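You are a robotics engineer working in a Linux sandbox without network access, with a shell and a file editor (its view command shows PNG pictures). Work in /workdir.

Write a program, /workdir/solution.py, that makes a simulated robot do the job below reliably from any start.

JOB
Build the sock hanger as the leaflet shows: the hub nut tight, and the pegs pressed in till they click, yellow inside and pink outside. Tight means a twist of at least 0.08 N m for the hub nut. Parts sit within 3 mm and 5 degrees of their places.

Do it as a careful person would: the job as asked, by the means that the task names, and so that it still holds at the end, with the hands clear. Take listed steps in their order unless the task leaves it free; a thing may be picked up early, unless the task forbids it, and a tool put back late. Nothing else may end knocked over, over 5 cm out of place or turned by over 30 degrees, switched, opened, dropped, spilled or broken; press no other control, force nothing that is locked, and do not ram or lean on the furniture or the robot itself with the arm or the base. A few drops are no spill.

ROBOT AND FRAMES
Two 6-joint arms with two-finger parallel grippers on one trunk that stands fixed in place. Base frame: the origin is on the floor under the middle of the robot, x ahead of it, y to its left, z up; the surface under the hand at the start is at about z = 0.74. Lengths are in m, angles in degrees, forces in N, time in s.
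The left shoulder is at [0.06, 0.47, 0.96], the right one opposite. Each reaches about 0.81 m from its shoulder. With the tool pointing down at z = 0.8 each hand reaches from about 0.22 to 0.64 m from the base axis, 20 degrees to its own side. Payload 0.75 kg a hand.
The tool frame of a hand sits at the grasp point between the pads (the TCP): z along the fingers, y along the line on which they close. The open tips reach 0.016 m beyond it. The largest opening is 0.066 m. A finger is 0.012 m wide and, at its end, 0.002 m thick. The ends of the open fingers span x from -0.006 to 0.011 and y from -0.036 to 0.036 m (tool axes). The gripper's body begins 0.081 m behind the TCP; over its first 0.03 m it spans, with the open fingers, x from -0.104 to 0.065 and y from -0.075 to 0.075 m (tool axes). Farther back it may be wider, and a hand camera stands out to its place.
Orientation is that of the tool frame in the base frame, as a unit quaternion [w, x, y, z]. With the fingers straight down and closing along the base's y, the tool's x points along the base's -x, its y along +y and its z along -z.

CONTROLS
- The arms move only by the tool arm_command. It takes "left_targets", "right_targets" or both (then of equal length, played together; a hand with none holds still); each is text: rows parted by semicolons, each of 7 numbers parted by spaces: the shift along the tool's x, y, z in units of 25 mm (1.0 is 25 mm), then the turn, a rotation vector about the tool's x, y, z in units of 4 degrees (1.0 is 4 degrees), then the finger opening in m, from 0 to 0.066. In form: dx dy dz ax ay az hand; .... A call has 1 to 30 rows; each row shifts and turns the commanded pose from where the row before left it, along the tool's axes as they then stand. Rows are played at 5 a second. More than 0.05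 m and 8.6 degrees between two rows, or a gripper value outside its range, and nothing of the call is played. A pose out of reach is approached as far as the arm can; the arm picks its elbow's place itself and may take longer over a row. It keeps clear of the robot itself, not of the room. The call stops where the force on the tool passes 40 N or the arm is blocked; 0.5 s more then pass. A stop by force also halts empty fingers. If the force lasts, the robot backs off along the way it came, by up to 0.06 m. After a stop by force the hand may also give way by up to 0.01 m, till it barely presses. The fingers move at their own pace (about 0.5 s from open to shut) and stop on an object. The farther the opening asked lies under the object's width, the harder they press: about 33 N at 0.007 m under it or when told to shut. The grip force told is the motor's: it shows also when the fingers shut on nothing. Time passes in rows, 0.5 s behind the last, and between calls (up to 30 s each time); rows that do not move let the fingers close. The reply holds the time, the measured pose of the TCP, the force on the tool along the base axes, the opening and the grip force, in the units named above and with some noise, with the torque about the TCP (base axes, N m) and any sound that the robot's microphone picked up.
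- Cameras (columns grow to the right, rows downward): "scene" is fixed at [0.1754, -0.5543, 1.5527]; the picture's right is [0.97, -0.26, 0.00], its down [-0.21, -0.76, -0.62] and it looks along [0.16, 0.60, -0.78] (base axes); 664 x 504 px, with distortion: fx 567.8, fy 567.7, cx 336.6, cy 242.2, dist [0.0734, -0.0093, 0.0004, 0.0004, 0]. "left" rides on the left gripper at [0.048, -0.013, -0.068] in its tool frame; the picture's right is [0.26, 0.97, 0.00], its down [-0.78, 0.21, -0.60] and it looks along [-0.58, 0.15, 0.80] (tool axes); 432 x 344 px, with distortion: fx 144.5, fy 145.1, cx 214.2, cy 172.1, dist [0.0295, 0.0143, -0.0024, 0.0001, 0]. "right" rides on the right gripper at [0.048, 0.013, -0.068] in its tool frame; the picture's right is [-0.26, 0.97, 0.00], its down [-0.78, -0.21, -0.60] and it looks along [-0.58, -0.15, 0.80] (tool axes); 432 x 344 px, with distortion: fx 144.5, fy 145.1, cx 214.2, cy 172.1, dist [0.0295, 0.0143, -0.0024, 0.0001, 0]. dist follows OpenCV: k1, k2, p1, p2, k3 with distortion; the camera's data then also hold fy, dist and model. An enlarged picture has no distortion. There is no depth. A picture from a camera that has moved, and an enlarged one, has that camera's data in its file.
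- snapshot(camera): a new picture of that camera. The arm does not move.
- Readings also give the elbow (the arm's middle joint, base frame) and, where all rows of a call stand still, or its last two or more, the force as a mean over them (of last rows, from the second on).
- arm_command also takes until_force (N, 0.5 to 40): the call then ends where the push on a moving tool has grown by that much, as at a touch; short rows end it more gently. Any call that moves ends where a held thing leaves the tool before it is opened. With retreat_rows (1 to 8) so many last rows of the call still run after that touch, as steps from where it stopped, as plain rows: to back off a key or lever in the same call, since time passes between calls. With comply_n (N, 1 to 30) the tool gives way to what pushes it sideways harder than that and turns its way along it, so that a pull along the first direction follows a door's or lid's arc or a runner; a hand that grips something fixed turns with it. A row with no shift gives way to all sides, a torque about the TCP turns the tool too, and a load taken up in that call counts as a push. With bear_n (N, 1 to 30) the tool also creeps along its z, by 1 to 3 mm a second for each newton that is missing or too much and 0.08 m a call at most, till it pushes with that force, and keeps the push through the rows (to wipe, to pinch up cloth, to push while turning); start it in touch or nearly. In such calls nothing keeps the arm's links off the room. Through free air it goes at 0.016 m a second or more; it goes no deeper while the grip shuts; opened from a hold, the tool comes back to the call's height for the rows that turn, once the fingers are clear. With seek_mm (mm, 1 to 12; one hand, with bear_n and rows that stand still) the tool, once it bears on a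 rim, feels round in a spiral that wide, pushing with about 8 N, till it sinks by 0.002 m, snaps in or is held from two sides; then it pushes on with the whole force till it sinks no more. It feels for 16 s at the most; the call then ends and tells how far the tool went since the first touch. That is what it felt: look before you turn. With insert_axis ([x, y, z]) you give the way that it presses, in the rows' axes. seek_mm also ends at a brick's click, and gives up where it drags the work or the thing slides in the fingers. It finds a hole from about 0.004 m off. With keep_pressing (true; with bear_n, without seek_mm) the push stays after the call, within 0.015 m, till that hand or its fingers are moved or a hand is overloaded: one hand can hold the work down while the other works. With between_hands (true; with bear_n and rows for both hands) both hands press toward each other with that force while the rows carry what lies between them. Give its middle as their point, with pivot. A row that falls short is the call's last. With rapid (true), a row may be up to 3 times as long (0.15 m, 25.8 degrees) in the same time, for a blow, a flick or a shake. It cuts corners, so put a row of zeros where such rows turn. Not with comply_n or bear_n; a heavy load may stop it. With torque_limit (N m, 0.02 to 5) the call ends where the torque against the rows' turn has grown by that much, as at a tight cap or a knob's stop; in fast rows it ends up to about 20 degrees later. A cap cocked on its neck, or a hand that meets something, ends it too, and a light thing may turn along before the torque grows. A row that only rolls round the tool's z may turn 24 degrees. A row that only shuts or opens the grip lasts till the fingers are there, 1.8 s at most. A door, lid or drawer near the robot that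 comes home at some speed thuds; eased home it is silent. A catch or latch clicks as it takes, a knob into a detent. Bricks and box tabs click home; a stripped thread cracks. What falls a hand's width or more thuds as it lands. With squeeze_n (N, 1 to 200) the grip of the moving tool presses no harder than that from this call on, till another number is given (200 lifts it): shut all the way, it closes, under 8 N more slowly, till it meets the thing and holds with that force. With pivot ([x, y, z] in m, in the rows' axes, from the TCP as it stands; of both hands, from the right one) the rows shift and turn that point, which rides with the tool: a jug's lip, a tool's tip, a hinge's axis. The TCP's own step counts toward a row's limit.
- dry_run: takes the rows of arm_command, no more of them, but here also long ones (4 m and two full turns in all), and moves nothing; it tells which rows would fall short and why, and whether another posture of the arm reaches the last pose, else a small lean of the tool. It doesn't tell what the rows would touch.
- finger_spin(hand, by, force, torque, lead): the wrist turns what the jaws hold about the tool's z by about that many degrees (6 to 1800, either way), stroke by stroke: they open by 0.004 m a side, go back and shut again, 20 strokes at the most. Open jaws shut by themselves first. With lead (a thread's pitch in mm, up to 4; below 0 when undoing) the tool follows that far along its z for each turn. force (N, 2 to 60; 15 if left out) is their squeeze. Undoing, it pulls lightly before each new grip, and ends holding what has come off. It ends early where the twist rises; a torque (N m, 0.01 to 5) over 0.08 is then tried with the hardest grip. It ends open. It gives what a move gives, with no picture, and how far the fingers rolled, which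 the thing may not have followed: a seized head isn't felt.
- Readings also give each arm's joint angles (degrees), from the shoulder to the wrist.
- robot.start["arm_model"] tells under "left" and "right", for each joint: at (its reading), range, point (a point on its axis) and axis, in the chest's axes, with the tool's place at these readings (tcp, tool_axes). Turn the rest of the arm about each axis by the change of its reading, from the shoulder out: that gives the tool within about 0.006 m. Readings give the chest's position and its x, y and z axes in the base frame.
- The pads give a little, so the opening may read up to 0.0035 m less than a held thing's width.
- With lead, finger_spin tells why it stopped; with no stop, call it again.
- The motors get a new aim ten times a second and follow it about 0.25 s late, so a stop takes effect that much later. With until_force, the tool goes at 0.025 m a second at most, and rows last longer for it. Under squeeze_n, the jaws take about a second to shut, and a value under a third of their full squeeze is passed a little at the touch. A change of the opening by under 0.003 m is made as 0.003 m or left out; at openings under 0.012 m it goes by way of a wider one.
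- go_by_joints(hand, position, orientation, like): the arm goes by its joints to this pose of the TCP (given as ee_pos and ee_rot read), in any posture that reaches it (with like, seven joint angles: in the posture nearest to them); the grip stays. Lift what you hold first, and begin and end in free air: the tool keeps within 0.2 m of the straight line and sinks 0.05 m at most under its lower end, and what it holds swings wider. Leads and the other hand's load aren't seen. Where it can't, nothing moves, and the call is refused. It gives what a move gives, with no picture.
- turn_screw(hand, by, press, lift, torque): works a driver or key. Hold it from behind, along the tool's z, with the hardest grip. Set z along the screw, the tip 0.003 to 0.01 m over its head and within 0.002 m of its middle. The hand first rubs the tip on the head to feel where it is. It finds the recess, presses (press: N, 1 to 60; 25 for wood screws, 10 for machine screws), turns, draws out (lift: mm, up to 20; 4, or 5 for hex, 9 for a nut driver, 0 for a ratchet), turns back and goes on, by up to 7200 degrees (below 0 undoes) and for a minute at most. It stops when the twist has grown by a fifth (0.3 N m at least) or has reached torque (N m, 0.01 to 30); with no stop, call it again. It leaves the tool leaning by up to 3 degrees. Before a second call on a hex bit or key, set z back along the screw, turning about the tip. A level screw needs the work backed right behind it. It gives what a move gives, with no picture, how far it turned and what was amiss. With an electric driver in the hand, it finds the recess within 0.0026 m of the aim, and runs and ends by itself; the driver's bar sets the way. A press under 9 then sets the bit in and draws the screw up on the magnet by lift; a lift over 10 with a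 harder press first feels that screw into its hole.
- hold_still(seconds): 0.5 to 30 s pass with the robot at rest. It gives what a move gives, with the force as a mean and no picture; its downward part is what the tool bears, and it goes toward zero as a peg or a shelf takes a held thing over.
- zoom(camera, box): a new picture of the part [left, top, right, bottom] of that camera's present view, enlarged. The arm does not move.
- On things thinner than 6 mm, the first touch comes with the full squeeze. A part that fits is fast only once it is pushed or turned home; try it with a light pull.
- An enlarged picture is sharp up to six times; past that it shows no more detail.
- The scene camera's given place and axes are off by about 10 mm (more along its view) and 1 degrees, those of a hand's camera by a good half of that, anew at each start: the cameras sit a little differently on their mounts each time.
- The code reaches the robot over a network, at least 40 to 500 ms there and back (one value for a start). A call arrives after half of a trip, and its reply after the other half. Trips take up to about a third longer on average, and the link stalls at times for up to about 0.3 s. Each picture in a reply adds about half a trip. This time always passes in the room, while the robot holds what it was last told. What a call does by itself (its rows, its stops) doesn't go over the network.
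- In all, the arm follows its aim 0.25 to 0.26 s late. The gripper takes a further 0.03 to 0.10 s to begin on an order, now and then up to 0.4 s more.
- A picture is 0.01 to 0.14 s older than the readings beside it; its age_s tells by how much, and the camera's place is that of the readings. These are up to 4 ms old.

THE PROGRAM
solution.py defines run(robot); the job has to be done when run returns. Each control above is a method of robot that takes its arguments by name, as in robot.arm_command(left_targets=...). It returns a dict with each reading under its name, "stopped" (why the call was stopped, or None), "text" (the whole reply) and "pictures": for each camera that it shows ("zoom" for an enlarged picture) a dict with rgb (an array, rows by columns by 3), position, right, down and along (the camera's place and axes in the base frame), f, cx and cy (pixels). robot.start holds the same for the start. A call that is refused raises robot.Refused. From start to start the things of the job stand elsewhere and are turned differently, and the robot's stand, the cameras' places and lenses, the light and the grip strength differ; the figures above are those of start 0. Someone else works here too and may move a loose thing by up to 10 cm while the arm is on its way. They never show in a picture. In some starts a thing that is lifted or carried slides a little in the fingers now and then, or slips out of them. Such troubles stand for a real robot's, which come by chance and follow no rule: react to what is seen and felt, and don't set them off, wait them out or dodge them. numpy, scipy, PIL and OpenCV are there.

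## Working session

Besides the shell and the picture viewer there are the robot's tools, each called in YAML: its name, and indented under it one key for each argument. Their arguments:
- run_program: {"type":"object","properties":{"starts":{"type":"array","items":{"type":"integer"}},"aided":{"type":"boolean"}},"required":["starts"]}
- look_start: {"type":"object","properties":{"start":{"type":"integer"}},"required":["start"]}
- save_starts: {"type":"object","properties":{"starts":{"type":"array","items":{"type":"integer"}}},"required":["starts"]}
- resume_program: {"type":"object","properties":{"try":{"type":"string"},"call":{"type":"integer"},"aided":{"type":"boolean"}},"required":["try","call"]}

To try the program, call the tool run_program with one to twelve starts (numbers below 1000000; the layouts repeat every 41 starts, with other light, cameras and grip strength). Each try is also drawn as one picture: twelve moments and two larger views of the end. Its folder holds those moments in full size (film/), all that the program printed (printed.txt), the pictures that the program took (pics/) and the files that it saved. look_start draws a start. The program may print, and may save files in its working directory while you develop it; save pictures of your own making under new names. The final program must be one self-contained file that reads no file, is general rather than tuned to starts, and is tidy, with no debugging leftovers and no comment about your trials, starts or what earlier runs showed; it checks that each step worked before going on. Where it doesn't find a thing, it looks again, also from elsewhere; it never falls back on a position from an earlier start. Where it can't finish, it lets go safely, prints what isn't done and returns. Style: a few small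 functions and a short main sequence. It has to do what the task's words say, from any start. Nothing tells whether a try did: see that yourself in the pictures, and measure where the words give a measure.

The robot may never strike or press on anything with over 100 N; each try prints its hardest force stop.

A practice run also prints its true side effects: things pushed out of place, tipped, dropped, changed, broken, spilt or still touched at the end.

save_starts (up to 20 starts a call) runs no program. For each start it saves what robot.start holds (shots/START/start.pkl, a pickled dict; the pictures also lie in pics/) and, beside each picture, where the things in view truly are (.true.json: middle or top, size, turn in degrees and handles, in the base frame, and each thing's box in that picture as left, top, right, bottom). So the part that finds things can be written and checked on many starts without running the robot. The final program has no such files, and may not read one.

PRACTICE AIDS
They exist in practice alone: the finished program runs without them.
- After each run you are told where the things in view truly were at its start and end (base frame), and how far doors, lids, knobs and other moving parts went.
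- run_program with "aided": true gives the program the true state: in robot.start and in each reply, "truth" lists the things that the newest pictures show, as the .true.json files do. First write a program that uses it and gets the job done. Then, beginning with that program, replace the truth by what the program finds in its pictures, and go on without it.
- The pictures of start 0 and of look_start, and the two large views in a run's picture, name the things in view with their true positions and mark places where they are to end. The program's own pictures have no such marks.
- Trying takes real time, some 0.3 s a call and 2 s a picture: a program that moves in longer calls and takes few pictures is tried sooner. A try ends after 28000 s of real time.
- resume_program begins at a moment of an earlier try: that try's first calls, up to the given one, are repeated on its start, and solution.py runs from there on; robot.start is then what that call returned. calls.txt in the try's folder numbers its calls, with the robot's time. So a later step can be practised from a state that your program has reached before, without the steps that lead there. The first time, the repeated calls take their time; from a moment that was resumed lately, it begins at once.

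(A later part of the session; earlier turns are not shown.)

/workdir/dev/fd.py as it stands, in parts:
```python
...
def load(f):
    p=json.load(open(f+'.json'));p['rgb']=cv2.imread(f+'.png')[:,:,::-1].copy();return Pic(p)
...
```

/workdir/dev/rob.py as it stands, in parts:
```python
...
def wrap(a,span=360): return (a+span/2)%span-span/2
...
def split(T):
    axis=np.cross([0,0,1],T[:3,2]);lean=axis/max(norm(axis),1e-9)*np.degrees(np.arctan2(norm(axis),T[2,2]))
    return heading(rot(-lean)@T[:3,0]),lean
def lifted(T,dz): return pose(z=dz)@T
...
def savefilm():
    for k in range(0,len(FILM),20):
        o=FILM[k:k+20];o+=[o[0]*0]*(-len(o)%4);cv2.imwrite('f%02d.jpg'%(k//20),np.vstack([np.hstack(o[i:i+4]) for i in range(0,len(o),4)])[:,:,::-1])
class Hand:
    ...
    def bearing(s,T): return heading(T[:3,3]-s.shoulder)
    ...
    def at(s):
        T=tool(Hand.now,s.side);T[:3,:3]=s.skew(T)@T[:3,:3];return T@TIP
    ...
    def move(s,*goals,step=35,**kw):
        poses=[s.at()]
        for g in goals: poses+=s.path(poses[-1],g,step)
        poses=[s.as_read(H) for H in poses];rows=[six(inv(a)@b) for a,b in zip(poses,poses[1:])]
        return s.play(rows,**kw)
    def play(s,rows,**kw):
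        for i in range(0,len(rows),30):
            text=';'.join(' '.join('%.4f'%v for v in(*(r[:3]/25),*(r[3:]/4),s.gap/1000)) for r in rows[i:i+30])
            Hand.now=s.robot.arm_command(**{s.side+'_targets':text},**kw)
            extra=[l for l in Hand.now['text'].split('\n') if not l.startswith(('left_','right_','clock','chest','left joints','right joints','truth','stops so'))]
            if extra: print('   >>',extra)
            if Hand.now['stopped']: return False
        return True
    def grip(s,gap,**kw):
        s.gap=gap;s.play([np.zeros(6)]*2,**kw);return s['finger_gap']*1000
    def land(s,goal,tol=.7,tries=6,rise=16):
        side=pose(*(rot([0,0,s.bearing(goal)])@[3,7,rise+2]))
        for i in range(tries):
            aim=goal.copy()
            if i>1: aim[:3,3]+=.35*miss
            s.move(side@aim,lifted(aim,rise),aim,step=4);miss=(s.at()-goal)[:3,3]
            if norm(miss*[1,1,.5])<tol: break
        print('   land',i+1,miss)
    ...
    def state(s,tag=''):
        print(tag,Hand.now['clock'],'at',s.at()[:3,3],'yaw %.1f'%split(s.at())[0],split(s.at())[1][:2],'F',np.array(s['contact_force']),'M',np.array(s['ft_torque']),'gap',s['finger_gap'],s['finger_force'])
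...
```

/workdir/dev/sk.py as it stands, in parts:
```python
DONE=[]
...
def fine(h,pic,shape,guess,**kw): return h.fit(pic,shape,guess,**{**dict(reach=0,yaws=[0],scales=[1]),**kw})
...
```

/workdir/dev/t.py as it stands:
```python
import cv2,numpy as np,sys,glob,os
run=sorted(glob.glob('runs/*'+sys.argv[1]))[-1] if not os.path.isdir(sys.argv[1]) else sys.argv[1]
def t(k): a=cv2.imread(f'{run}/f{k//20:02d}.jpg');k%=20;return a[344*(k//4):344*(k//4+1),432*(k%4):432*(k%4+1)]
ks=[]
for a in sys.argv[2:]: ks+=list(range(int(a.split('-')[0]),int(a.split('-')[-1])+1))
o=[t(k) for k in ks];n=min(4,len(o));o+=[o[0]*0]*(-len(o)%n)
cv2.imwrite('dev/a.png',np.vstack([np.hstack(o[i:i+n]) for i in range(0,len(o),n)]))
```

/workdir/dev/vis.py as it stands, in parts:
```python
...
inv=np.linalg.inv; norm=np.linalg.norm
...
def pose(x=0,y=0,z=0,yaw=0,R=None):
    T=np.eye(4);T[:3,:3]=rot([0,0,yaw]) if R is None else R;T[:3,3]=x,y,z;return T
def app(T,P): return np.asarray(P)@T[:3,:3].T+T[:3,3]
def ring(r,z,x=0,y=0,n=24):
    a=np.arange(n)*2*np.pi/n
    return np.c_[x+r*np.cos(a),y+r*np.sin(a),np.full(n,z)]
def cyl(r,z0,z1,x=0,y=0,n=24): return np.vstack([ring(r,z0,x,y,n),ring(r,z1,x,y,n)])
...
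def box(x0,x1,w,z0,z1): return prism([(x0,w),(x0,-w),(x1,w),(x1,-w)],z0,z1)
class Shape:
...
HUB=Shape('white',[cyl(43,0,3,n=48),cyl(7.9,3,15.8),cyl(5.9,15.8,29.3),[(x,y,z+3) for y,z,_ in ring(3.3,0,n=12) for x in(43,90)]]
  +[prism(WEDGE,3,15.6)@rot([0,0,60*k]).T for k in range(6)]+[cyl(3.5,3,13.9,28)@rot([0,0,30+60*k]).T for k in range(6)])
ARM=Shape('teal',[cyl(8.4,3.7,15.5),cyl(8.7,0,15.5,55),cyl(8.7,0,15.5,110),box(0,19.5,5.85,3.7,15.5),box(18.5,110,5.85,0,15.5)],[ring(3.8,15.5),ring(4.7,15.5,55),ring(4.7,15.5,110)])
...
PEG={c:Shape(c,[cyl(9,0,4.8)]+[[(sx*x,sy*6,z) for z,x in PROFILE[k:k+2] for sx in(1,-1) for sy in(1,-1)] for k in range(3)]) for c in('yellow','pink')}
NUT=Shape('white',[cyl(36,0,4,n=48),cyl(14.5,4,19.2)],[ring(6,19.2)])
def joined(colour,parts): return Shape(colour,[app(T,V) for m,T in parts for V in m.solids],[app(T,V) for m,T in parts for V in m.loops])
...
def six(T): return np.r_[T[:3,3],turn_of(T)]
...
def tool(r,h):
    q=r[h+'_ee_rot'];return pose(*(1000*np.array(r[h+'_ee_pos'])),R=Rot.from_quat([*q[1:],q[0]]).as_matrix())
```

View /workdir/dev/a.png

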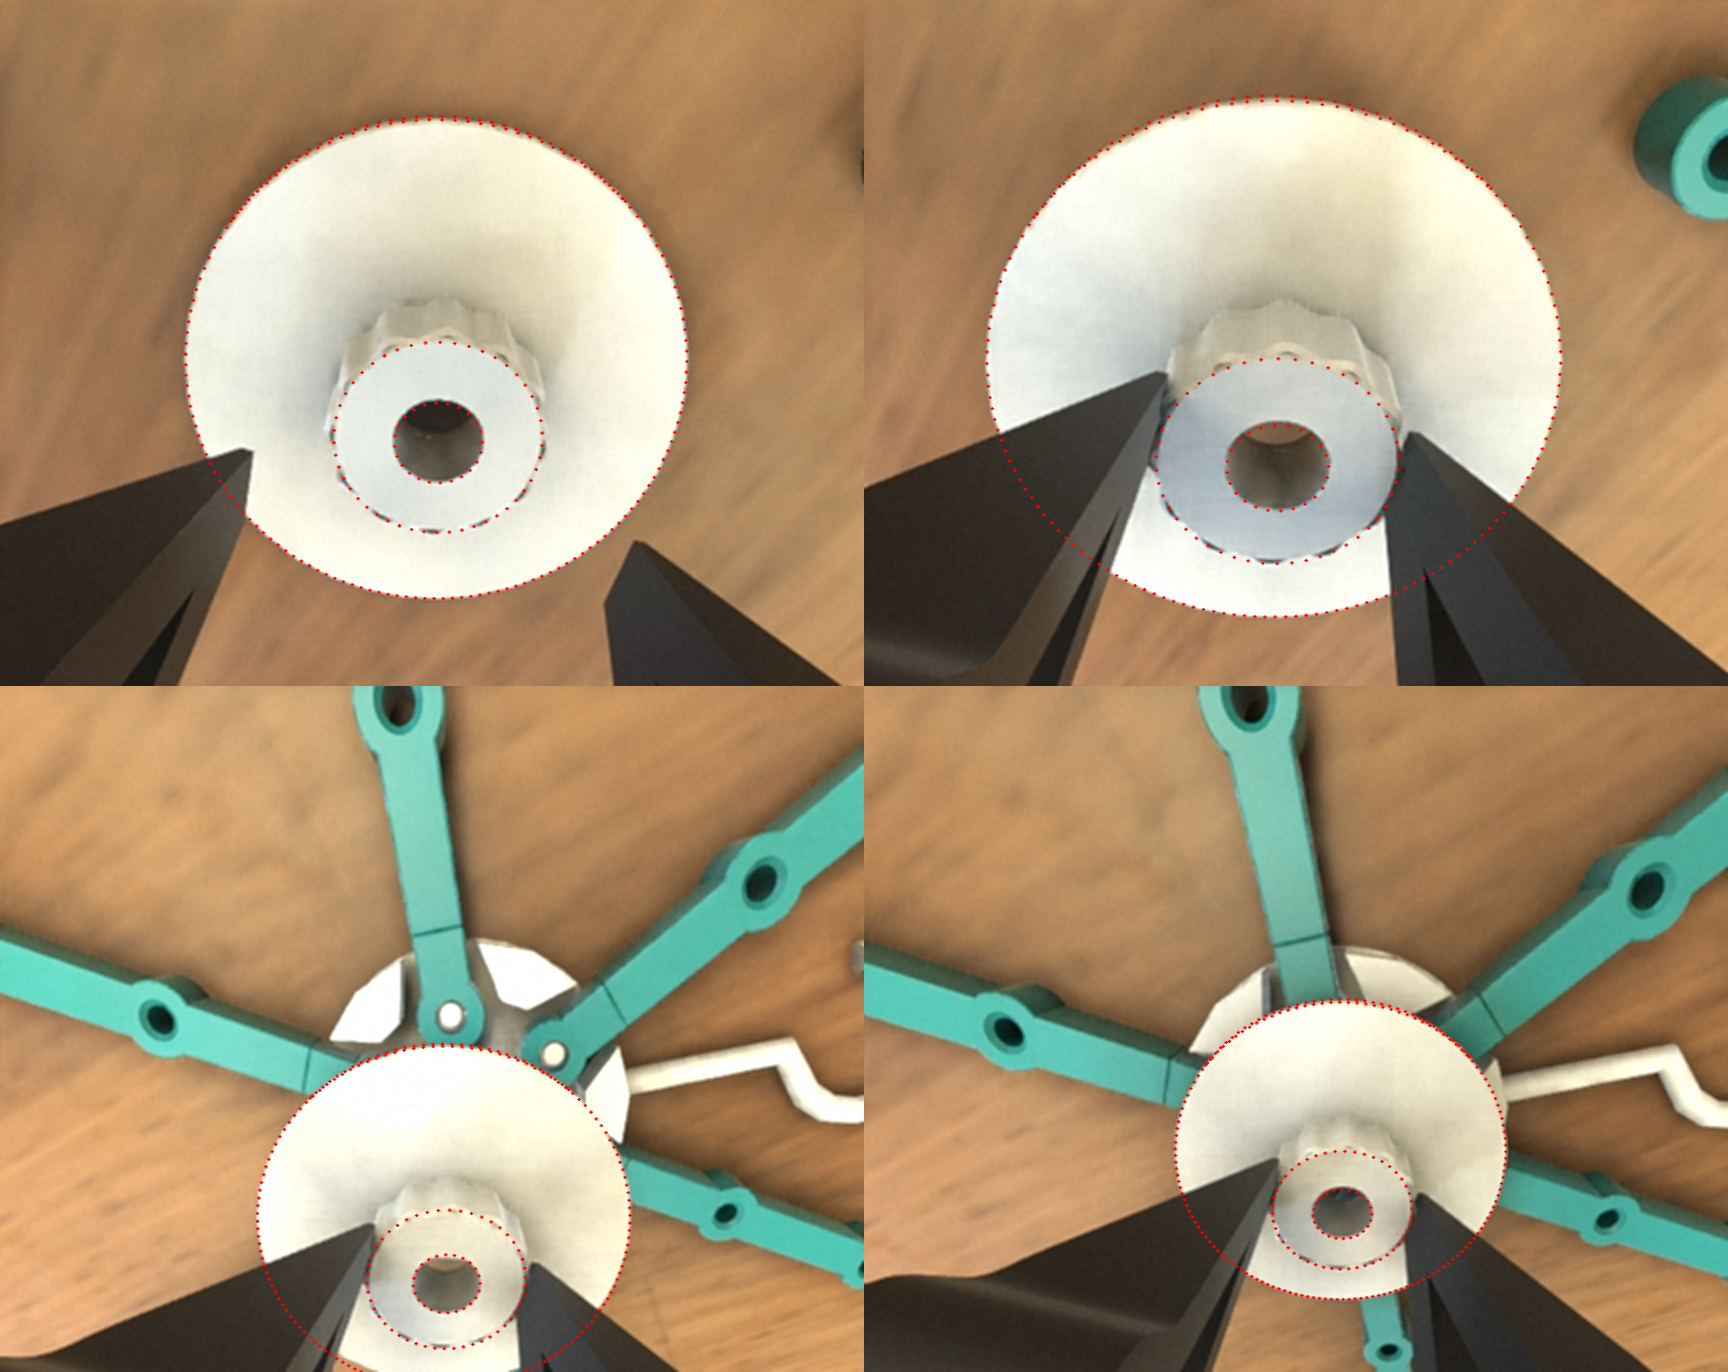

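```bash
cd /workdir; python - <<'E'
s=open('dev/vis.py').read()
s=s.replace("NUT=Shape('white',[cyl(36,0,4,n=48),cyl(14.5,4,19.2)],[ring(6,19.2)])","NUT=Shape('white',[cyl(36,0,2.5,n=48)],[ring(5.9,16.8),ring(13.8,16.8)])")
open('dev/vis.py','w').write(s)
E
cat > dev/e10.py <<'E'
def run(robot):
    try: main(robot)
    finally: savefilm()
def main(robot):
    L=Hand(robot,'left');L.gap=0
    L.eye,L.error,L.wood,held,hub,D=pickle.load(open('/workdir/runs/016_start16/state.pkl','rb'));L.held=NUT,held@pose(z=1.5);DONE.extend(D)
    Hand.now=robot.hold_still(seconds=.5)
    FRAME=joined('both',[(HUB,np.eye(4))]+[(ARM,S) for S in DONE])
    yaw=pose(yaw=L.bearing(hub)+180-split(hub)[0])
    def look(reach=0):
        pic=L.look(app(hub,box(-75,75,75,0,15)))
        T,q=fine(L,pic,NUT,L.at()@L.held[1],stiff=[0,0,0,0,0,100]);L.held=NUT,inv(L.at())@T
        H,q2=fine(L,pic,FRAME,hub,reach=reach);e=six(inv(H@yaw)@T);print('  rel',e,'%.2f %.2f'%(q,q2),'held',six(L.held[1]),'hub',six(H));return H,e
    hub,e=look(6)
    for off in [(0,0),(0,0),(-1,0),(1,0),(0,1),(0,-1),(-2,0),(2,0)]:
        L.land(lifted(hub@yaw@pose(*off),27)@inv(L.held[1]),tries=1,rise=22);L.state('try %s'%(off,));hub,e=look(4)
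        L.move(lifted(L.at(),-5),step=2.5);L.state('down');hub,e=look(4)
        L.move(lifted(L.at(),45),step=5);hub,e=look(6)
E
cat dev/vis.py dev/rob.py dev/sk.py dev/e10.py > solution.py
```

```text
(no output)
```

resume_program:
  try: "runs/016_start16"
  call: 261
  aided: true

```text
start 16: the program ran to its end; ended at 585 s after 50 calls; force stops 0; side effects: hanger cap is still touched; picture: runs/018_start16/film.png
truly, at the start (base frame, m): hanger hub middle [0.494, 0.154, 0.755], turned -13.0 degrees; hanger arm middle [0.23, 0.358, 0.748], turned -106.0 degrees; hanger arm middle [0.309, 0.311, 0.748], turned -85.0 degrees; hanger arm middle [0.432, 0.396, 0.748], turned 10.0 degrees; hanger arm middle [0.513, 0.315, 0.748], turned -26.0 degrees; hanger arm middle [0.6, 0.45, 0.748], turned -16.0 degrees; hanger arm middle [0.321, 0.147, 0.748], turned -113.0 degrees; yellow hanger peg middle [0.4, -0.175, 0.783], turned 28.0 degrees; pink hanger peg middle [0.443, -0.256, 0.783], turned 28.0 degrees; yellow hanger peg middle [0.312, -0.222, 0.783], turned 28.0 degrees; pink hanger peg middle [0.355, -0.303, 0.783], turned 28.0 degrees; yellow hanger peg middle [0.333, -0.263, 0.783], turned 28.0 degrees; pink hanger peg middle [0.334, -0.158, 0.783], turned 28.0 degrees; yellow hanger peg middle [0.378, -0.239, 0.783], turned 28.0 degrees; pink hanger peg middle [0.399, -0.28, 0.783], turned 28.0 degrees; yellow hanger peg middle [0.29, -0.181, 0.783], turned 28.0 degrees
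truly, at the end (base frame, m): hanger hub middle [0.537, 0.183, 0.841], turned -14.0 degrees; hanger arm middle [0.6, 0.107, 0.819], turned -26.0 degrees; hanger arm middle [0.544, 0.059, 0.817], turned -77.0 degrees; hanger arm middle [0.467, 0.079, 0.821], turned -135.0 degrees; hanger arm middle [0.444, 0.156, 0.828], turned 168.0 degrees; hanger arm middle [0.588, 0.191, 0.828], turned 38.0 degrees; hanger arm middle [0.509, 0.219, 0.831], turned 98.0 degrees; yellow hanger peg middle [0.4, -0.175, 0.783], turned 28.0 degrees; pink hanger peg middle [0.443, -0.256, 0.783], turned 28.0 degrees; yellow hanger peg middle [0.312, -0.222, 0.783], turned 28.0 degrees; pink hanger peg middle [0.355, -0.303, 0.783], turned 28.0 degrees; yellow hanger peg middle [0.333, -0.263, 0.783], turned 28.0 degrees; pink hanger peg middle [0.334, -0.158, 0.783], turned 28.0 degrees; yellow hanger peg middle [0.378, -0.239, 0.783], turned 28.0 degrees; pink hanger peg middle [0.399, -0.28, 0.783], turned 28.0 degrees; yellow hanger peg middle [0.29, -0.181, 0.783], turned 28.0 degrees
.05 -0.74] 0.84 0.24 held [ 0.98  0.49 -7.51 -0.48  0.59  0.13] hub [524.7  134.11 761.53   8.62  -4.54  78.34]
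down 564.5 at [524.84 133.21 822.46] yaw 142.5 [ 3.31 -2.16] F [ 0.2  0.  -0.4] M [ 0.06  0.07 -0.04] gap 0.0297 29.3
  rel [13.51  1.01 46.28 -3.02  6.63  1.28] 0.82 0.31 held [ 1.04  0.5  -7.39 -0.45  0.63  0.13] hub [531.79 130.35 767.6    6.99   0.21  76.41]
  rel [30.47  5.38 74.05 -4.22  6.25  2.54] 0.76 0.21 held [ 0.98  0.47 -7.4  -0.54  0.87  0.13] hub [540.43 127.48 767.56   7.75   1.61  75.59]
   >> ['left hand out of reach, approached as far as the arm can: row 4 (row 4: joint 2 at its end (1 is at the shoulder); short by 0.003 m and 1.0 degrees)']
   land 1 [-15.77   4.09  51.54]
try (-2, 0) 571.1 at [528.1  129.43 853.03] yaw 142.0 [4.02 0.6 ] F [-2.3  2.4 -0.2] M [-0.05 -0.08  0.09] gap 0.0297 29.3
  rel [30.67  2.62 73.73 -1.79  7.32  2.09] 0.77 0.25 held [ 0.98  0.44 -7.51 -0.44  0.81  0.13] hub [543.58 121.95 767.85  10.29   0.94  74.91]
down 573.4 at [527.92 129.89 848.65] yaw 142.0 [4.24 0.89] F [-2.1  1.6 -1. ] M [0.07 0.05 0.11] gap 0.0297 29.1
  rel [27.98  3.63 67.19 -4.32  7.92  3.31] 0.75 0.28 held [ 1.    0.44 -7.42 -0.44  0.69  0.13] hub [539.44 122.2  770.04  10.77   3.88  73.73]
   >> ['left hand out of reach, approached as far as the arm can: row 4 (row 4: the arm is stretched; short by 0.005 m and 0.0 degrees)']
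  rel [29.24  4.94 68.25 -5.56  8.48  3.85] 0.78 0.29 held [ 1.    0.48 -7.47 -0.45  0.75  0.13] hub [535.49 124.67 768.95  12.01   5.55  73.17]
   >> ['left hand out of reach, approached as far as the arm can: row 1 (row 1: the arm is stretched; short by 0.003 m and 1.0 degrees)']
   land 1 [-11.55   7.02  46.84]
try (2, 0) 578.4 at [525.03 131.92 850.22] yaw 141.9 [4.72 1.57] F [ 0.1 -0.8 -4. ] M [-0.06 -0.09  0.05] gap 0.0297 29.1
  rel [28.79  4.67 67.69 -5.4   8.31  3.8 ] 0.80 0.26 held [ 0.95  0.45 -7.43 -0.31  0.69  0.13] hub [535.4  124.19 770.58  11.72   5.53  73.22]
down 580.7 at [526.21 131.56 850.69] yaw 142.0 [4.5  1.28] F [ 0.  -0.8 -3. ] M [0.04 0.04 0.03] gap 0.0297 28.4
  rel [28.7   4.92 66.31 -6.36  8.95  4.08] 0.78 0.27 held [ 0.98  0.49 -7.34 -0.47  0.77  0.13] hub [536.05 123.25 772.43  11.74   6.41  72.95]
   >> ['left hand out of reach, approached as far as the arm can: row 5 (row 5: the arm is stretched; short by 0.007 m and 0.0 degrees)']
  rel [35.64  5.02 74.46 -4.79 10.35  3.51] 0.73 0.29 held [ 0.98  0.46 -7.42 -0.45  0.87  0.13] hub [536.69 124.95 773.16  13.83   5.46  73.06]
```

```bash
cd /workdir; head -24 runs/018_start16/printed.txt | cut -c1-260; python dev/t.py runs/018_start16 0-7
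```

```text
  rel [ 0.72  0.8  35.61  0.45 -0.46 -1.01] 0.91 0.76 held [ 0.29  0.77 -7.68  0.54  2.5   0.11] hub [439.06 174.08 741.24  -0.59   1.36  77.04]
   land 1 [ 0.81 -1.05  4.46]
try (0, 0) 506.7 at [440.88 173.36 780.35] yaw 141.6 [0.8  2.14] F [-1.6  0.   5.2] M [ 0.15 -0.04 -0.07] gap 0.0297 29.2
  rel [ 2.45  1.64 33.94 -1.04  1.   -0.41] 0.92 0.54 held [ 0.36  0.69 -7.71  0.16  2.71  0.12] hub [441.91 172.23 738.67   0.02   2.12  77.04]
down 509.2 at [441.39 172.38 779.52] yaw 141.6 [0.54 1.75] F [-0.4 -0.3 13.5] M [ 0.06  0.21 -0.02] gap 0.0297 29.2
  rel [ 1.62  2.01 33.98 -1.12  0.68 -0.64] 0.89 0.51 held [ 0.4   0.6  -7.5  -0.19  2.66  0.12] hub [442.54 171.99 738.02  -0.69   1.61  77.28]
  rel [ 7.54  5.54 49.16 -3.46 -5.26  0.24] 0.89 0.30 held [ 0.01  0.66 -7.46 -0.12  4.2   0.12] hub [442.   173.96 740.48  -5.93   2.96  76.54]
   land 1 [ 7.72 -5.56 18.4 ]
try (0, 0) 517.4 at [450.42 169.36 793.28] yaw 141.3 [-4.96  0.25] F [ 1.3  0.4 -0.2] M [ 0.07  0.06 -0.05] gap 0.0297 28.4
  rel [-6.89 -2.33 39.98  0.7  -6.35 -0.13] 0.91 0.32 held [ 0.09  0.67 -7.33  0.03  4.08  0.11] hub [448.93 162.99 745.73 -14.81   0.23  76.49]
down 519.8 at [450.22 169.16 788.68] yaw 141.3 [-4.96  0.25] F [ 0.7 -1.   1.3] M [ 0.11  0.05 -0.06] gap 0.0297 28.9
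  rel [ 4.71  0.29 33.25  1.67  0.08 -0.41] 0.90 0.54 held [ 0.87  0.5  -7.52 -0.4   0.77  0.13] hub [454.   163.81 748.3   -4.24   1.19  76.82]
  rel [18.27 -0.48 58.07  3.68 -2.03 -0.28] 0.85 0.26 held [ 1.    0.49 -7.35 -0.46  0.51  0.13] hub [457.87 160.13 749.68  -3.17  -0.74  76.84]
   land 1 [ 8.04 -5.05 20.65]
try (-1, 0) 528.6 at [467.57 154.48 804.76] yaw 141.9 [-3.36 -3.22] F [ 1.2 -0.4  1.4] M [-0.03  0.1  -0.04] gap 0.0297 28.8
  rel [-3.1  -0.92 54.4   7.92  0.82 -2.18] 0.88 0.22 held [ 0.95  0.43 -7.44 -0.41  0.51  0.13] hub [471.46 158.65 743.13  -2.59  -9.05  79.27]
down 531.0 at [467.9  153.87 799.76] yaw 141.9 [-3.4  -3.32] F [ 0.7 -0.5  0.2] M [ 0.01  0.09 -0.05] gap 0.0297 29.0
  rel [ 2.23 -4.02 39.43  6.52 -1.11 -0.89] 0.85 0.35 held [ 0.97  0.45 -7.53 -0.49  0.59  0.13] hub [472.82 149.9  753.05  -5.12  -8.29  77.94]
  rel [17.7  -2.87 57.47  5.84  1.19 -0.55] 0.80 0.27 held [ 1.03  0.47 -7.4  -0.56  0.49  0.13] hub [476.75 149.34 759.25  -0.02  -6.49  77.61]
   land 1 [ 6.92 -5.82 20.53]
try (1, 0) 539.8 at [483.47 143.4  814.19] yaw 142.7 [ 2.21 -5.82] F [ 0.7 -0.7 -0.3] M [ 0.03  0.1  -0.05] gap 0.0297 29.2
  rel [ 3.36 -5.77 52.31  2.11  3.51 -0.09] 0.86 0.26 held [ 1.    0.44 -7.46 -0.42  0.47  0.13] hub [486.9  142.87 754.08   1.75  -8.25  77.9 ]
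down 542.2 at [483.48 142.96 810.18] yaw 142.8 [ 2.07 -5.88] F [ 0.7 -0.8 -0.7] M [ 0.02  0.07 -0.03] gap 0.0297 29.1
  rel [ 9.33 -0.05 40.28 -0.19  2.59  1.14] 0.81 0.42 held [ 0.98  0.44 -7.48 -0.65  0.46  0.13] hub [493.66 140.31 762.76   0.17  -6.29  76.72]
```

View /workdir/dev/a.png

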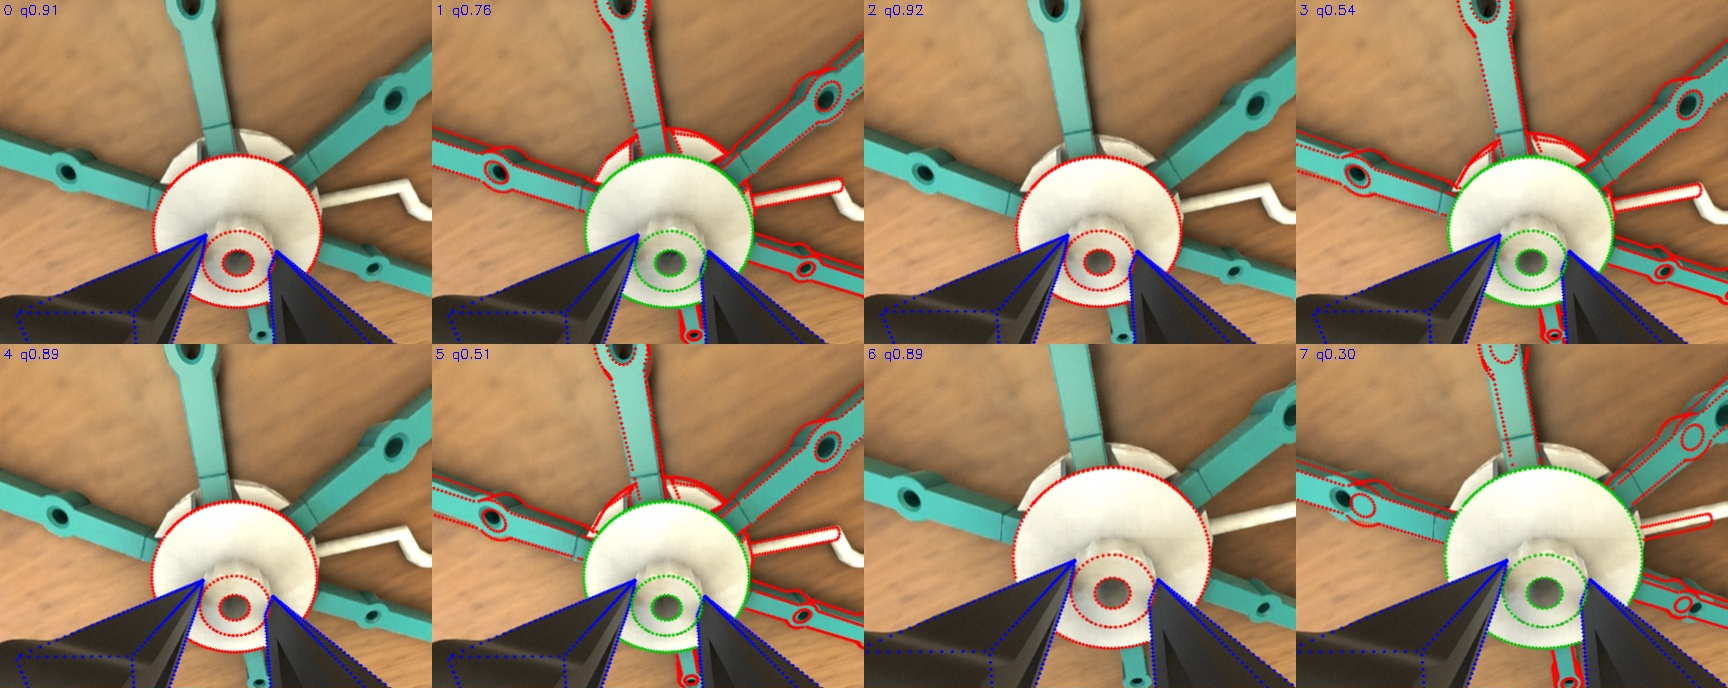

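```bash
cd /workdir; sed -n 260,270p runs/018_start16/calls.txt
cat > dev/e11.py <<'E'
def run(robot):
    try: main(robot)
    finally: savefilm()
def main(robot):
    L=Hand(robot,'left');L.gap=0
    L.eye,L.error,L.wood,held,hub,D=pickle.load(open('/workdir/runs/016_start16/state.pkl','rb'));L.held=NUT,held@pose(z=1.5);DONE.extend(D)
    Hand.now=robot.hold_still(seconds=.5);nut=L.at()@L.held[1];L.held=None
    def look(reach=0):
        nonlocal nut,hub
        pic=L.look(app(hub,box(-75,75,75,0,15)))
        nut,q=fine(L,pic,NUT,nut,reach=6,stiff=[0,0,0,0,0,100])
        W=[t for t in L.truth if 'hub' in t['name']]+[t for t in L.truth if 'arm' in t['name']]
        print('  nut',six(nut),'%.2f'%q,'in hand',six(inv(L.at())@nut)[:3],W[0]['centre'],W[0]['yaw'],[round(wrap(t['yaw']-W[0]['yaw'],60)) for t in W[1:]])
    look()
    for i in range(8):
        L.grip(44);b=L.bearing(nut)
        G=pose(*nut[:3,3],b+180+165)@pose(3.6,0,7)
        if i==0: L.move(lifted(L.at(),40),step=8);L.move(lifted(G,30));look();L.land(G,rise=22,tries=3)
        else: L.play([np.array([0,0,0,0,0,-22.])]*15)
        look();L.grip(0);L.state('shut');look()
        for j in range(3):
            L.play([np.array([0,0,0,0,0,22.])]*5,bear_n=5,torque_limit=.15);L.state('turn');look()
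E
cat dev/vis.py dev/rob.py dev/sk.py dev/e11.py > solution.py
```

```text
260 499.9 s arm_command
261 500.4 s zoom
262 501.9 s hold_still
263 502.6 s zoom
264 506.7 s arm_command
265 507.1 s zoom
266 509.2 s arm_command
267 509.6 s zoom
268 512.9 s arm_command
269 513.3 s zoom
270 517.4 s arm_command
```

resume_program:
  try: "runs/018_start16"
  call: 265
  aided: true

```text
start 16: the program ran to its end; ended at 662 s after 94 calls; force stops 0; side effects: hanger cap is still touched; picture: runs/019_start16/film.png
truly, at the start (base frame, m): hanger hub middle [0.494, 0.154, 0.755], turned -13.0 degrees; hanger arm middle [0.23, 0.358, 0.748], turned -106.0 degrees; hanger arm middle [0.309, 0.311, 0.748], turned -85.0 degrees; hanger arm middle [0.432, 0.396, 0.748], turned 10.0 degrees; hanger arm middle [0.513, 0.315, 0.748], turned -26.0 degrees; hanger arm middle [0.6, 0.45, 0.748], turned -16.0 degrees; hanger arm middle [0.321, 0.147, 0.748], turned -113.0 degrees; yellow hanger peg middle [0.4, -0.175, 0.783], turned 28.0 degrees; pink hanger peg middle [0.443, -0.256, 0.783], turned 28.0 degrees; yellow hanger peg middle [0.312, -0.222, 0.783], turned 28.0 degrees; pink hanger peg middle [0.355, -0.303, 0.783], turned 28.0 degrees; yellow hanger peg middle [0.333, -0.263, 0.783], turned 28.0 degrees; pink hanger peg middle [0.334, -0.158, 0.783], turned 28.0 degrees; yellow hanger peg middle [0.378, -0.239, 0.783], turned 28.0 degrees; pink hanger peg middle [0.399, -0.28, 0.783], turned 28.0 degrees; yellow hanger peg middle [0.29, -0.181, 0.783], turned 28.0 degrees
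truly, at the end (base frame, m): hanger hub middle [0.435, 0.254, 0.755], turned -3.0 degrees; hanger arm middle [0.513, 0.19, 0.748], turned -16.0 degrees; hanger arm middle [0.46, 0.128, 0.748], turned -74.0 degrees; hanger arm middle [0.381, 0.14, 0.748], turned -130.0 degrees; hanger arm middle [0.349, 0.214, 0.748], turned 174.0 degrees; hanger arm middle [0.485, 0.27, 0.748], turned 46.0 degrees; hanger arm middle [0.398, 0.282, 0.748], turned 113.0 degrees; yellow hanger peg middle [0.4, -0.175, 0.783], turned 28.0 degrees; pink hanger peg middle [0.443, -0.256, 0.783], turned 28.0 degrees; yellow hanger peg middle [0.312, -0.222, 0.783], turned 28.0 degrees; pink hanger peg middle [0.355, -0.303, 0.783], turned 28.0 degrees; yellow hanger peg middle [0.333, -0.263, 0.783], turned 28.0 degrees; pink hanger peg middle [0.334, -0.158, 0.783], turned 28.0 degrees; yellow hanger peg middle [0.378, -0.239, 0.783], turned 28.0 degrees; pink hanger peg middle [0.399, -0.28, 0.783], turned 28.0 degrees; yellow hanger peg middle [0.29, -0.181, 0.783], turned 28.0 degrees
26] F [ 0.3 -1.3  9.2] M [ 0.   -0.07  0.09] gap 0.0 23.0
  nut [443.16 199.33 769.53  -1.07   0.57 141.46] 0.73 in hand [-12.36  25.08   1.01] [0.464, 0.162, 0.755] -150.0 [-11, -11, -12, -13, -13, -14]
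  nut [444.56 178.55 770.78  -7.94   3.74 141.26] 0.18 in hand [-8.27 13.45  2.08] [0.498, 0.169, 0.755] -63.0 [-15, -14, -5, 2, -14, -1]
shut 635.0 at [439.63 164.5  768.82] yaw -53.9 [-0.33 -0.03] F [-1.1 -1.3  6.8] M [-0.03  0.08  0.03] gap 0.0 22.4
  nut [449.33 168.65 772.87   0.42   4.06 141.25] 0.17 in hand [ 2.38 10.27  4.07] [0.518, 0.171, 0.755] -68.0 [-15, -12, 7, 12, -14, 13]
turn 638.0 at [438.89 170.63 768.78] yaw -162.4 [-0.3  -0.44] F [-1.1  0.7  6.9] M [-0.08 -0.06  0.08] gap 0.0 23.0
  nut [453.64 156.87 767.26  -5.92   0.68 141.32] 0.30 in hand [-9.89 17.56 -1.71] [0.51, 0.167, 0.755] -74.0 [-1, 1, 14, 14, -4, 13]
turn 640.6 at [443.34 176.28 768.7 ] yaw 87.5 [-0.07 -0.66] F [-0.5 -0.6  6.3] M [-0.03 -0.08  0.08] gap 0.0 22.1
  nut [457.34 167.02 769.23 -23.73   9.85 139.45] 0.56 in hand [ -8.63 -14.4    0.35] [0.508, 0.166, 0.755] -76.0 [3, 5, 14, 14, -1, 14]
turn 643.2 at [447.75 174.2  768.62] yaw -22.3 [ 0.22 -0.43] F [1.2 1.8 8.7] M [ 0.05 -0.02  0.12] gap 0.0 22.3
  nut [459.51 156.17 769.62 -14.04  14.36 139.07] 0.26 in hand [ 17.72 -12.23   0.98] [0.506, 0.163, 0.755] -78.0 [8, 8, 14, 14, 3, 14]
  nut [456.53 172.65 762.81 -15.9   15.41 138.91] 0.19 in hand [ 5.75  6.08 -6.66] [0.427, 0.246, 0.755] 1.0 [-14, -15, -14, -15, -15, -15]
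shut 653.0 at [443.14 166.65 769.02] yaw -53.4 [-0.23 -0.35] F [-0.2 -0.1  7.6] M [-0.05 -0.06  0.  ] gap 0.0 23.1
  nut [441.79 187.8  759.39  -9.44   0.91 140.65] 0.51 in hand [-17.85  11.51  -9.54] [0.432, 0.25, 0.755] -1.0 [-14, -13, -11, -9, -12, -8]
turn 655.6 at [435.61 167.46 768.69] yaw -162.6 [-0.22 -0.18] F [ 0.1 -0.4  6.4] M [-0.01  0.11  0.09] gap 0.0 22.5
  nut [426.95 193.78 757.83   5.3  -12.94 140.98] 0.47 in hand [  0.43 -27.75 -10.74] [0.434, 0.253, 0.755] -3.0 [-13, -11, -7, -4, -10, -4]
turn 658.2 at [439.08 172.56 768.69] yaw 87.5 [-0.13 -0.07] F [-0.1 -2.1  4.9] M [-0.06  0.02  0.1 ] gap 0.0 22.3
  nut [428.4  199.29 768.5   -5.86 -14.68 140.04] 0.31 in hand [26.24 11.84 -0.11] [0.435, 0.254, 0.755] -3.0 [-13, -11, -7, -4, -10, -4]
turn 660.9 at [442.77 166.93 768.62] yaw -23.1 [-0.2 -0.2] F [ 1.4 -1.8  6.3] M [0.01 0.06 0.08] gap 0.0 22.6
  nut [439.93 199.62 768.33  10.83  -4.05 141.29] 0.49 in hand [-15.42  28.96  -0.16] [0.435, 0.254, 0.755] -3.0 [-13, -11, -7, -3, -11, -4]
```

```bash
cd /workdir; cut -c1-200 runs/019_start16/printed.txt | head -70
```

```text
  nut [439.71 172.97 772.37  -0.93   1.27 141.77] 0.90 in hand [ 0.36  0.71 -7.49] [0.452, 0.22, 0.755] -13.0 [-1, -3, -4, -3, 0, -2]
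  nut [444.92 168.21 774.37  -0.87   1.42 141.77] 0.87 in hand [ -1.64  -0.76 -40.05] [0.452, 0.22, 0.755] -13.0 [-1, -3, -4, -3, 0, -2]
   land 2 [-0.42 -0.09 -0.49]
  nut [444.3  169.43 772.53  -0.98   1.29 141.77] 0.84 in hand [ 2.19  1.92 -6.35] [0.452, 0.22, 0.755] -13.0 [-1, -3, -4, -3, 0, -2]
shut 528.3 at [441.2  169.99 778.58] yaw -53.4 [0.29 0.16] F [-1.7  1.5  3.7] M [-0.04 -0.07 -0.01] gap 0.0297 29.1
  nut [442.67 168.49 772.21  -0.83   1.5  141.77] 0.91 in hand [ 2.11  0.28 -6.36] [0.451, 0.219, 0.755] -13.0 [1, -1, -4, -4, 0, -3]
turn 531.2 at [437.75 171.01 777.28] yaw -162.3 [ 0.02 -0.27] F [-2.   1.9  6.1] M [-0.11  0.    0.09] gap 0.0294 29.4
  nut [436.66 169.77 771.65  -0.23   1.7  141.76] 0.89 in hand [ 1.44  0.84 -5.63] [0.451, 0.219, 0.755] -15.0 [3, 2, 0, -1, 2, -1]
turn 533.8 at [439.55 173.23 776.49] yaw 87.4 [-0.22 -0.31] F [-3.1  1.   6.5] M [-0.08 -0.15  0.09] gap 0.0294 29.1
  nut [439.   174.5  770.98  -0.89   1.66 141.77] 0.90 in hand [ 1.26  0.64 -5.5 ] [0.452, 0.22, 0.755] -15.0 [3, 2, 0, -1, 2, -1]
turn 536.3 at [444.36 170.11 775.83] yaw -22.6 [-0.02 -0.48] F [0.2 0.2 4.3] M [-0.01  0.02  0.07] gap 0.0294 28.4
  nut [446.2  169.62 770.69  -0.94   1.55 141.77] 0.85 in hand [ 1.85  0.24 -5.15] [0.459, 0.217, 0.755] -19.0 [8, 4, 3, 4, 9, 6]
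  nut [445.04 168.06 770.52  -1.11   1.59 141.77] 0.83 in hand [5.18 2.95 0.92] [0.459, 0.217, 0.755] -19.0 [8, 4, 3, 4, 9, 6]
shut 545.7 at [440.33 171.06 769.36] yaw -53.4 [0.54 0.41] F [ 1.5 -0.9  2.7] M [ 0.02  0.13 -0.04] gap 0.029 29.2
  nut [443.73 167.09 770.19  -0.67   1.73 141.77] 0.85 in hand [5.21 0.36 0.89] [0.457, 0.216, 0.755] -19.0 [10, 6, 3, 2, 9, 4]
turn 549.0 at [439.73 170.81 768.57] yaw -162.0 [-0.28 -0.55] F [-1.   0.3  5.5] M [-0.24 -0.18  0.06] gap 0.029 29.2
  nut [435.13 168.62 769.78  -0.54   1.13 141.77] 0.84 in hand [5.04 0.68 1.24] [0.454, 0.216, 0.755] -21.0 [12, 11, 7, 4, 9, 4]
turn 551.7 at [439.7  172.53 767.69] yaw 86.7 [-0.23 -0.32] F [ 0.  -1.8  7.8] M [ 0.16 -0.12  0.03] gap 0.029 29.5
  nut [439.43 177.18 768.98  -1.01   1.58 141.77] 0.92 in hand [4.62 0.53 1.31] [0.461, 0.219, 0.755] -26.0 [14, 14, 14, 14, 14, 12]
turn 554.2 at [444.77 171.35 767.71] yaw -22.3 [ 0.05 -0.14] F [ 0.6 -0.1  5.6] M [-0.14 -0.01  0.09] gap 0.029 28.6
  nut [449.38 169.77 769.28  -0.13   1.44 141.77] 0.87 in hand [4.87 0.29 1.56] [0.47, 0.214, 0.756] -29.0 [14, 14, 13, 14, 14, 14]
  nut [447.63 151.81 769.1    6.22  16.45 140.89] 0.31 in hand [16.33 -3.32  1.03] [0.41, 0.187, 0.755] 40.0 [-11, -14, -14, -14, -10, -13]
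shut 563.3 at [440.72 167.07 767.99] yaw -53.5 [0.24 0.06] F [ 1.  -0.7  6.3] M [-0.05  0.07 -0.03] gap 0.0 23.0
  nut [458.13 152.26 767.87  10.16  13.69 140.52] 0.35 in hand [22.26  5.18 -0.03] [0.434, 0.193, 0.755] 26.0 [12, 6, 2, 2, 12, 11]
turn 566.3 at [440.13 171.1  767.77] yaw -161.9 [-0.28 -0.55] F [ 1.5 -0.5  6.8] M [0.02 0.08 0.1 ] gap 0.0 22.7
  nut [444.66 149.36 770.28  -1.35   2.05 141.47] 0.83 in hand [ 2.43 22.1   2.36] [0.428, 0.195, 0.755] 23.0 [11, 12, 11, 9, 11, 13]
turn 568.9 at [443.97 177.68 767.8 ] yaw 87.9 [-0.07 -0.5 ] F [1.4 0.1 5.3] M [-0.06 -0.04  0.1 ] gap 0.0 22.9
  nut [440.22 157.93 772.16 -13.36  -6.86 141.08] 0.49 in hand [-19.88   2.99   4.37] [0.426, 0.196, 0.755] 20.0 [13, 14, 15, 14, 12, 14]
turn 571.5 at [447.37 172.63 767.83] yaw -22.3 [-0.02 -0.49] F [0.  0.6 8. ] M [-0.06 -0.07  0.12] gap 0.0 23.3
  nut [445.81 149.58 770.25  -1.24   2.55 141.44] 0.79 in hand [  7.31 -21.91   2.42] [0.425, 0.196, 0.755] 20.0 [13, 14, 15, 14, 12, 14]
  nut [441.26 163.86 770.99   8.43  14.01 140.55] 0.24 in hand [  4.42 -13.12   2.36] [0.393, 0.209, 0.755] 76.0 [-14, -14, -14, -14, -14, -14]
shut 581.3 at [444.09 168.26 768.43] yaw -53.5 [-0.18 -0.51] F [-0.6 -0.5  7.1] M [-0.15 -0.03 -0.06] gap 0.0 21.1
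  nut [436.55 179.85 769.98  -0.34  10.65 141.44] 0.30 in hand [-13.79   0.85   1.66] [0.394, 0.213, 0.755] 76.0 [-12, -13, -14, -13, -12, -11]
turn 584.2 at [436.12 168.86 768.09] yaw -162.5 [-0.22 -0.18] F [ 0.5 -2.   5.7] M [0.   0.07 0.09] gap 0.0 21.5
  nut [436.69 198.22 770.14  -0.56   2.76 141.75] 0.74 in hand [ -9.38 -27.83   2.16] [0.394, 0.215, 0.755] 76.0 [-12, -14, -14, -12, -11, -10]
turn 586.8 at [440.12 174.16 767.99] yaw 87.5 [-0.14 -0.24] F [-1.7  0.2  6.3] M [-0.1  -0.03  0.06] gap 0.0 21.5
  nut [439.34 202.96 769.52  -1.1    1.52 141.77] 0.87 in hand [28.74  2.03  1.6 ] [0.394, 0.216, 0.755] 75.0 [-11, -13, -13, -11, -10, -9]
turn 589.4 at [443.16 169.72 768.01] yaw -22.7 [ 0.05 -0.14] F [-1.6  1.4  8.6] M [-0.08 -0.08  0.09] gap 0.0 21.2
  nut [442.35 200.02 768.38  -0.86   0.22 141.78] 0.77 in hand [-12.46  27.63   0.35] [0.395, 0.216, 0.755] 75.0 [-11, -13, -13, -11, -10, -8]
  nut [444.64 180.59 769.26   3.75  10.31 141.42] 0.24 in hand [-10.13  13.89   1.13] [0.428, 0.105, 0.755] 160.0 [-5, 5, -9, -14, -14, -14]
shut 599.0 at [441.58 166.16 768.43] yaw -53.5 [-0.17 -0.5 ] F [-1.5 -0.6  7.3] M [-0.11  0.05 -0.04] gap 0.0 21.0
  nut [446.85 166.36 771.27  -2.33   5.88 141.87] 0.20 in hand [3.   4.37 2.8 ] [0.431, 0.109, 0.755] 148.0 [14, -6, 12, 4, -1, -2]
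turn 602.3 at [438.79 171.56 768.18] yaw -162.5 [-0.19 -0.43] F [ 3.  -1.2  6.5] M [0.07 0.07 0.05] gap 0.0 21.1
  nut [444.73 150.44 770.57  -1.64   2.15 141.98] 0.76 in hand [ 0.67 21.95  2.28] [0.421, 0.112, 0.755] 147.0 [14, -10, 8, 6, 5, 5]
turn 605.3 at [444.19 178.38 768.2 ] yaw 87.7 [-0.07 -0.5 ] F [1.3 0.3 7.7] M [ 0.05 -0.04  0.08] gap 0.0 21.0
  nut [441.11 161.7  769.67   1.39   2.17 141.95] 0.53 in hand [-16.79   2.38   1.47] [0.413, 0.113, 0.755] 143.0 [14, -8, 12, 13, 12, 14]
turn 607.8 at [447.51 173.47 768.24] yaw -22.0 [ 0.07 -0.63] F [ 2.7 -1.2  7.4] M [-0.03 -0.01  0.13] gap 0.0 20.7
  nut [445.22 150.03 770.62  -1.36   2.48 141.98] 0.82 in hand [  6.69 -22.58   2.44] [0.413, 0.113, 0.755] 143.0 [13, -8, 12, 13, 12, 14]
  nut [440.8  164.79 771.06   2.97  10.33 141.59] 0.25 in hand [  3.86 -13.88   1.9 ] [0.462, 0.156, 0.755] -151.0 [-14, -14, -14, -14, -14, -14]
shut 617.6 at [443.95 168.86 768.82] yaw -53.6 [-0.13 -0.42] F [ 0.6 -0.4  5.7] M [-0.03 -0.03 -0.02] gap 0.0 23.1
  nut [437.78 180.06 769.02   5.38  10.59 141.39] 0.31 in hand [-12.67   1.67   0.26] [0.464, 0.162, 0.755] -149.0 [-12, -13, -14, -14, -14, -14]
turn 620.6 at [436.45 168.66 768.69] yaw -162.5 [-0.2 -0.3] F [ 0.2 -1.   5.2] M [-0.02  0.06  0.08] gap 0.0 22.8
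  nut [431.01 190.85 764.82  -1.25 -11.37 141.17] 0.55 in hand [ -1.47 -22.81  -3.76] [0.464, 0.162, 0.755] -150.0 [-11, -12, -12, -13, -13, -13]
turn 623.2 at [440.53 174.96 768.49] yaw 87.4 [-0.14 -0.24] F [-0.5  0.3  6.5] M [0.06 0.07 0.08] gap 0.0 22.8
  nut [439.13 202.94 770.15  -0.81   1.08 141.45] 0.89 in hand [27.89  2.66  1.73] [0.464, 0.162, 0.755] -150.0 [-11, -11, -12, -13, -13, -14]
turn 625.8 at [445.   171.43 768.51] yaw -22.5 [ 0.02 -0.26] F [ 0.3 -1.3  9.2] M [ 0.   -0.07  0.09] gap 0.0 23.0
  nut [443.16 199.33 769.53  -1.07   0.57 141.46] 0.73 in hand [-12.36  25.08   1.01] [0.464, 0.162, 0.755] -150.0 [-11, -11, -12, -13, -13, -14]
  nut [444.56 178.55 770.78  -7.94   3.74 141.26] 0.18 in hand [-8.27 13.45  2.08] [0.498, 0.169, 0.755] -63.0 [-15, -14, -5, 2, -14, -1]
shut 635.0 at [439.63 164.5  768.82] yaw -53.9 [-0.33 -0.03] F [-1.1 -1.3  6.8] M [-0.03  0.08  0.03] gap 0.0 22.4
  nut [449.33 168.65 772.87   0.42   4.06 141.25] 0.17 in hand [ 2.38 10.27  4.07] [0.518, 0.171, 0.755] -68.0 [-15, -12, 7, 12, -14, 13]
turn 638.0 at [438.89 170.63 768.78] yaw -162.4 [-0.3  -0.44] F [-1.1  0.7  6.9] M [-0.08 -0.06  0.08] gap 0.0 23.0
  nut [453.64 156.87 767.26  -5.92   0.68 141.32] 0.30 in hand [-9.89 17.56 -1.71] [0.51, 0.167, 0.755] -74.0 [-1, 1, 14, 14, -4, 13]
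turn 640.6 at [443.34 176.28 768.7 ] yaw 87.5 [-0.07 -0.66] F [-0.5 -0.6  6.3] M [-0.03 -0.08  0.08] gap 0.0 22.1
  nut [457.34 167.02 769.23 -23.73   9.85 139.45] 0.56 in hand [ -8.63 -14.4    0.35] [0.508, 0.166, 0.755] -76.0 [3, 5, 14, 14, -1, 14]
turn 643.2 at [447.75 174.2  768.62] yaw -22.3 [ 0.22 -0.43] F [1.2 1.8 8.7] M [ 0.05 -0.02  0.12] gap 0.0 22.3
  nut [459.51 156.17 769.62 -14.04  14.36 139.07] 0.26 in hand [ 17.72 -12.23   0.98] [0.506, 0.163, 0.755] -78.0 [8, 8, 14, 14, 3, 14]
  nut [456.53 172.65 762.81 -15.9   15.41 138.91] 0.19 in hand [ 5.75  6.08 -6.66] [0.427, 0.246, 0.755] 1.0 [-14, -15, -14, -15, -15, -15]
shut 653.0 at [443.14 166.65 769.02] yaw -53.4 [-0.23 -0.35] F [-0.2 -0.1  7.6] M [-0.05 -0.06  0.  ] gap 0.0 23.1
  nut [441.79 187.8  759.39  -9.44   0.91 140.65] 0.51 in hand [-17.85  11.51  -9.54] [0.432, 0.25, 0.755] -1.0 [-14, -13, -11, -9, -12, -8]
turn 655.6 at [435.61 167.46 768.69] yaw -162.6 [-0.22 -0.18] F [ 0.1 -0.4  6.4] M [-0.01  0.11  0.09] gap 0.0 22.5
```

```bash
cd /workdir; python - <<'E'
s=open('dev/rob.py').read()
s=s.replace("for v in(*(r[:3]/25),*(r[3:]/4),s.gap/1000))","for v in(*(r[:3]/25),*(r[3:6]/4),(r[6] if len(r)>6 else s.gap)/1000))")
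open('dev/rob.py','w').write(s)
E
cat > dev/e11.py <<'E'
def run(robot):
    try: main(robot)
    finally: savefilm()
def row(dz=0,roll=0,gap=0): return np.array([0,0,dz,0,0,roll,gap],float)
def main(robot):
    L=Hand(robot,'left');L.gap=0
    L.eye,L.error,L.wood,held,hub,D=pickle.load(open('/workdir/runs/016_start16/state.pkl','rb'));L.held=NUT,held@pose(z=1.5);DONE.extend(D)
    Hand.now=robot.hold_still(seconds=.5);nut=L.at()@L.held[1];L.held=None
    def look(tag=''):
        nonlocal nut,hub
        pic=L.look(app(hub,box(-75,75,75,0,15)))
        nut,q=fine(L,pic,NUT,nut,reach=6,stiff=[0,0,0,0,0,100])
        W=[t for t in L.truth if 'hub' in t['name']]+[t for t in L.truth if 'arm' in t['name']];a=np.radians(W[0]['yaw']+90)
        print(tag,Hand.now['clock'],'tcp',tool(Hand.now,'left')[:3,3],'Fz',L['contact_force'][2],'Mz',L['ft_torque'][2],'gap',L['finger_gap'],'nut',nut[:3,3],'%.2f'%q,'in hand',six(inv(L.at())@nut)[:3],(np.array(W[0]['centre'][:2])*1000-47.5*np.array([np.cos(a),np.sin(a)])).round(),W[0]['yaw'],[round(wrap(t['yaw']-W[0]['yaw'],60)) for t in W[1:]])
    look()
    L.grip(44);b=L.bearing(nut);L.move(lifted(L.at(),40),step=8);L.move(pose(*nut[:3,3],b+180+135)@pose(1,0,40));look()
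    L.land(pose(*nut[:3,3],b+180+135)@pose(1,0,8),rise=22,tries=3);look()
    L.play([row(gap=0),row(gap=44)]+[row(roll=22.5,gap=44)]*4+[row(gap=0),row(gap=44)]+[row(roll=-22.5,gap=44)]*4);look('centred')
    for i in range(13):
        if i<3:
            L.play([row(gap=0)]*4+[row(roll=22.5)]*12+[row(gap=40)]+[row(roll=-22.5,gap=40)]*12,bear_n=8,torque_limit=.15);look('one')
        else:
            L.play([row(gap=0)]*4+[row(roll=22.5)]*12,bear_n=8,torque_limit=.15);look('turn')
            if Hand.now['stopped']: break
            L.play([row(dz=-6)]*2+[row(gap=40)]+[row(roll=-22.5,gap=40)]*12);look('back')
        if six(inv(L.at())@nut)[2]>-3.5: L.gap=40;L.move(lifted(L.at(),40),step=8);look();L.land(pose(*nut[:3,3],b+180+135)@pose(1,0,9),rise=22,tries=3);look('reland')
E
cat dev/vis.py dev/rob.py dev/sk.py dev/e11.py > solution.py
```

```text
(no output)
```

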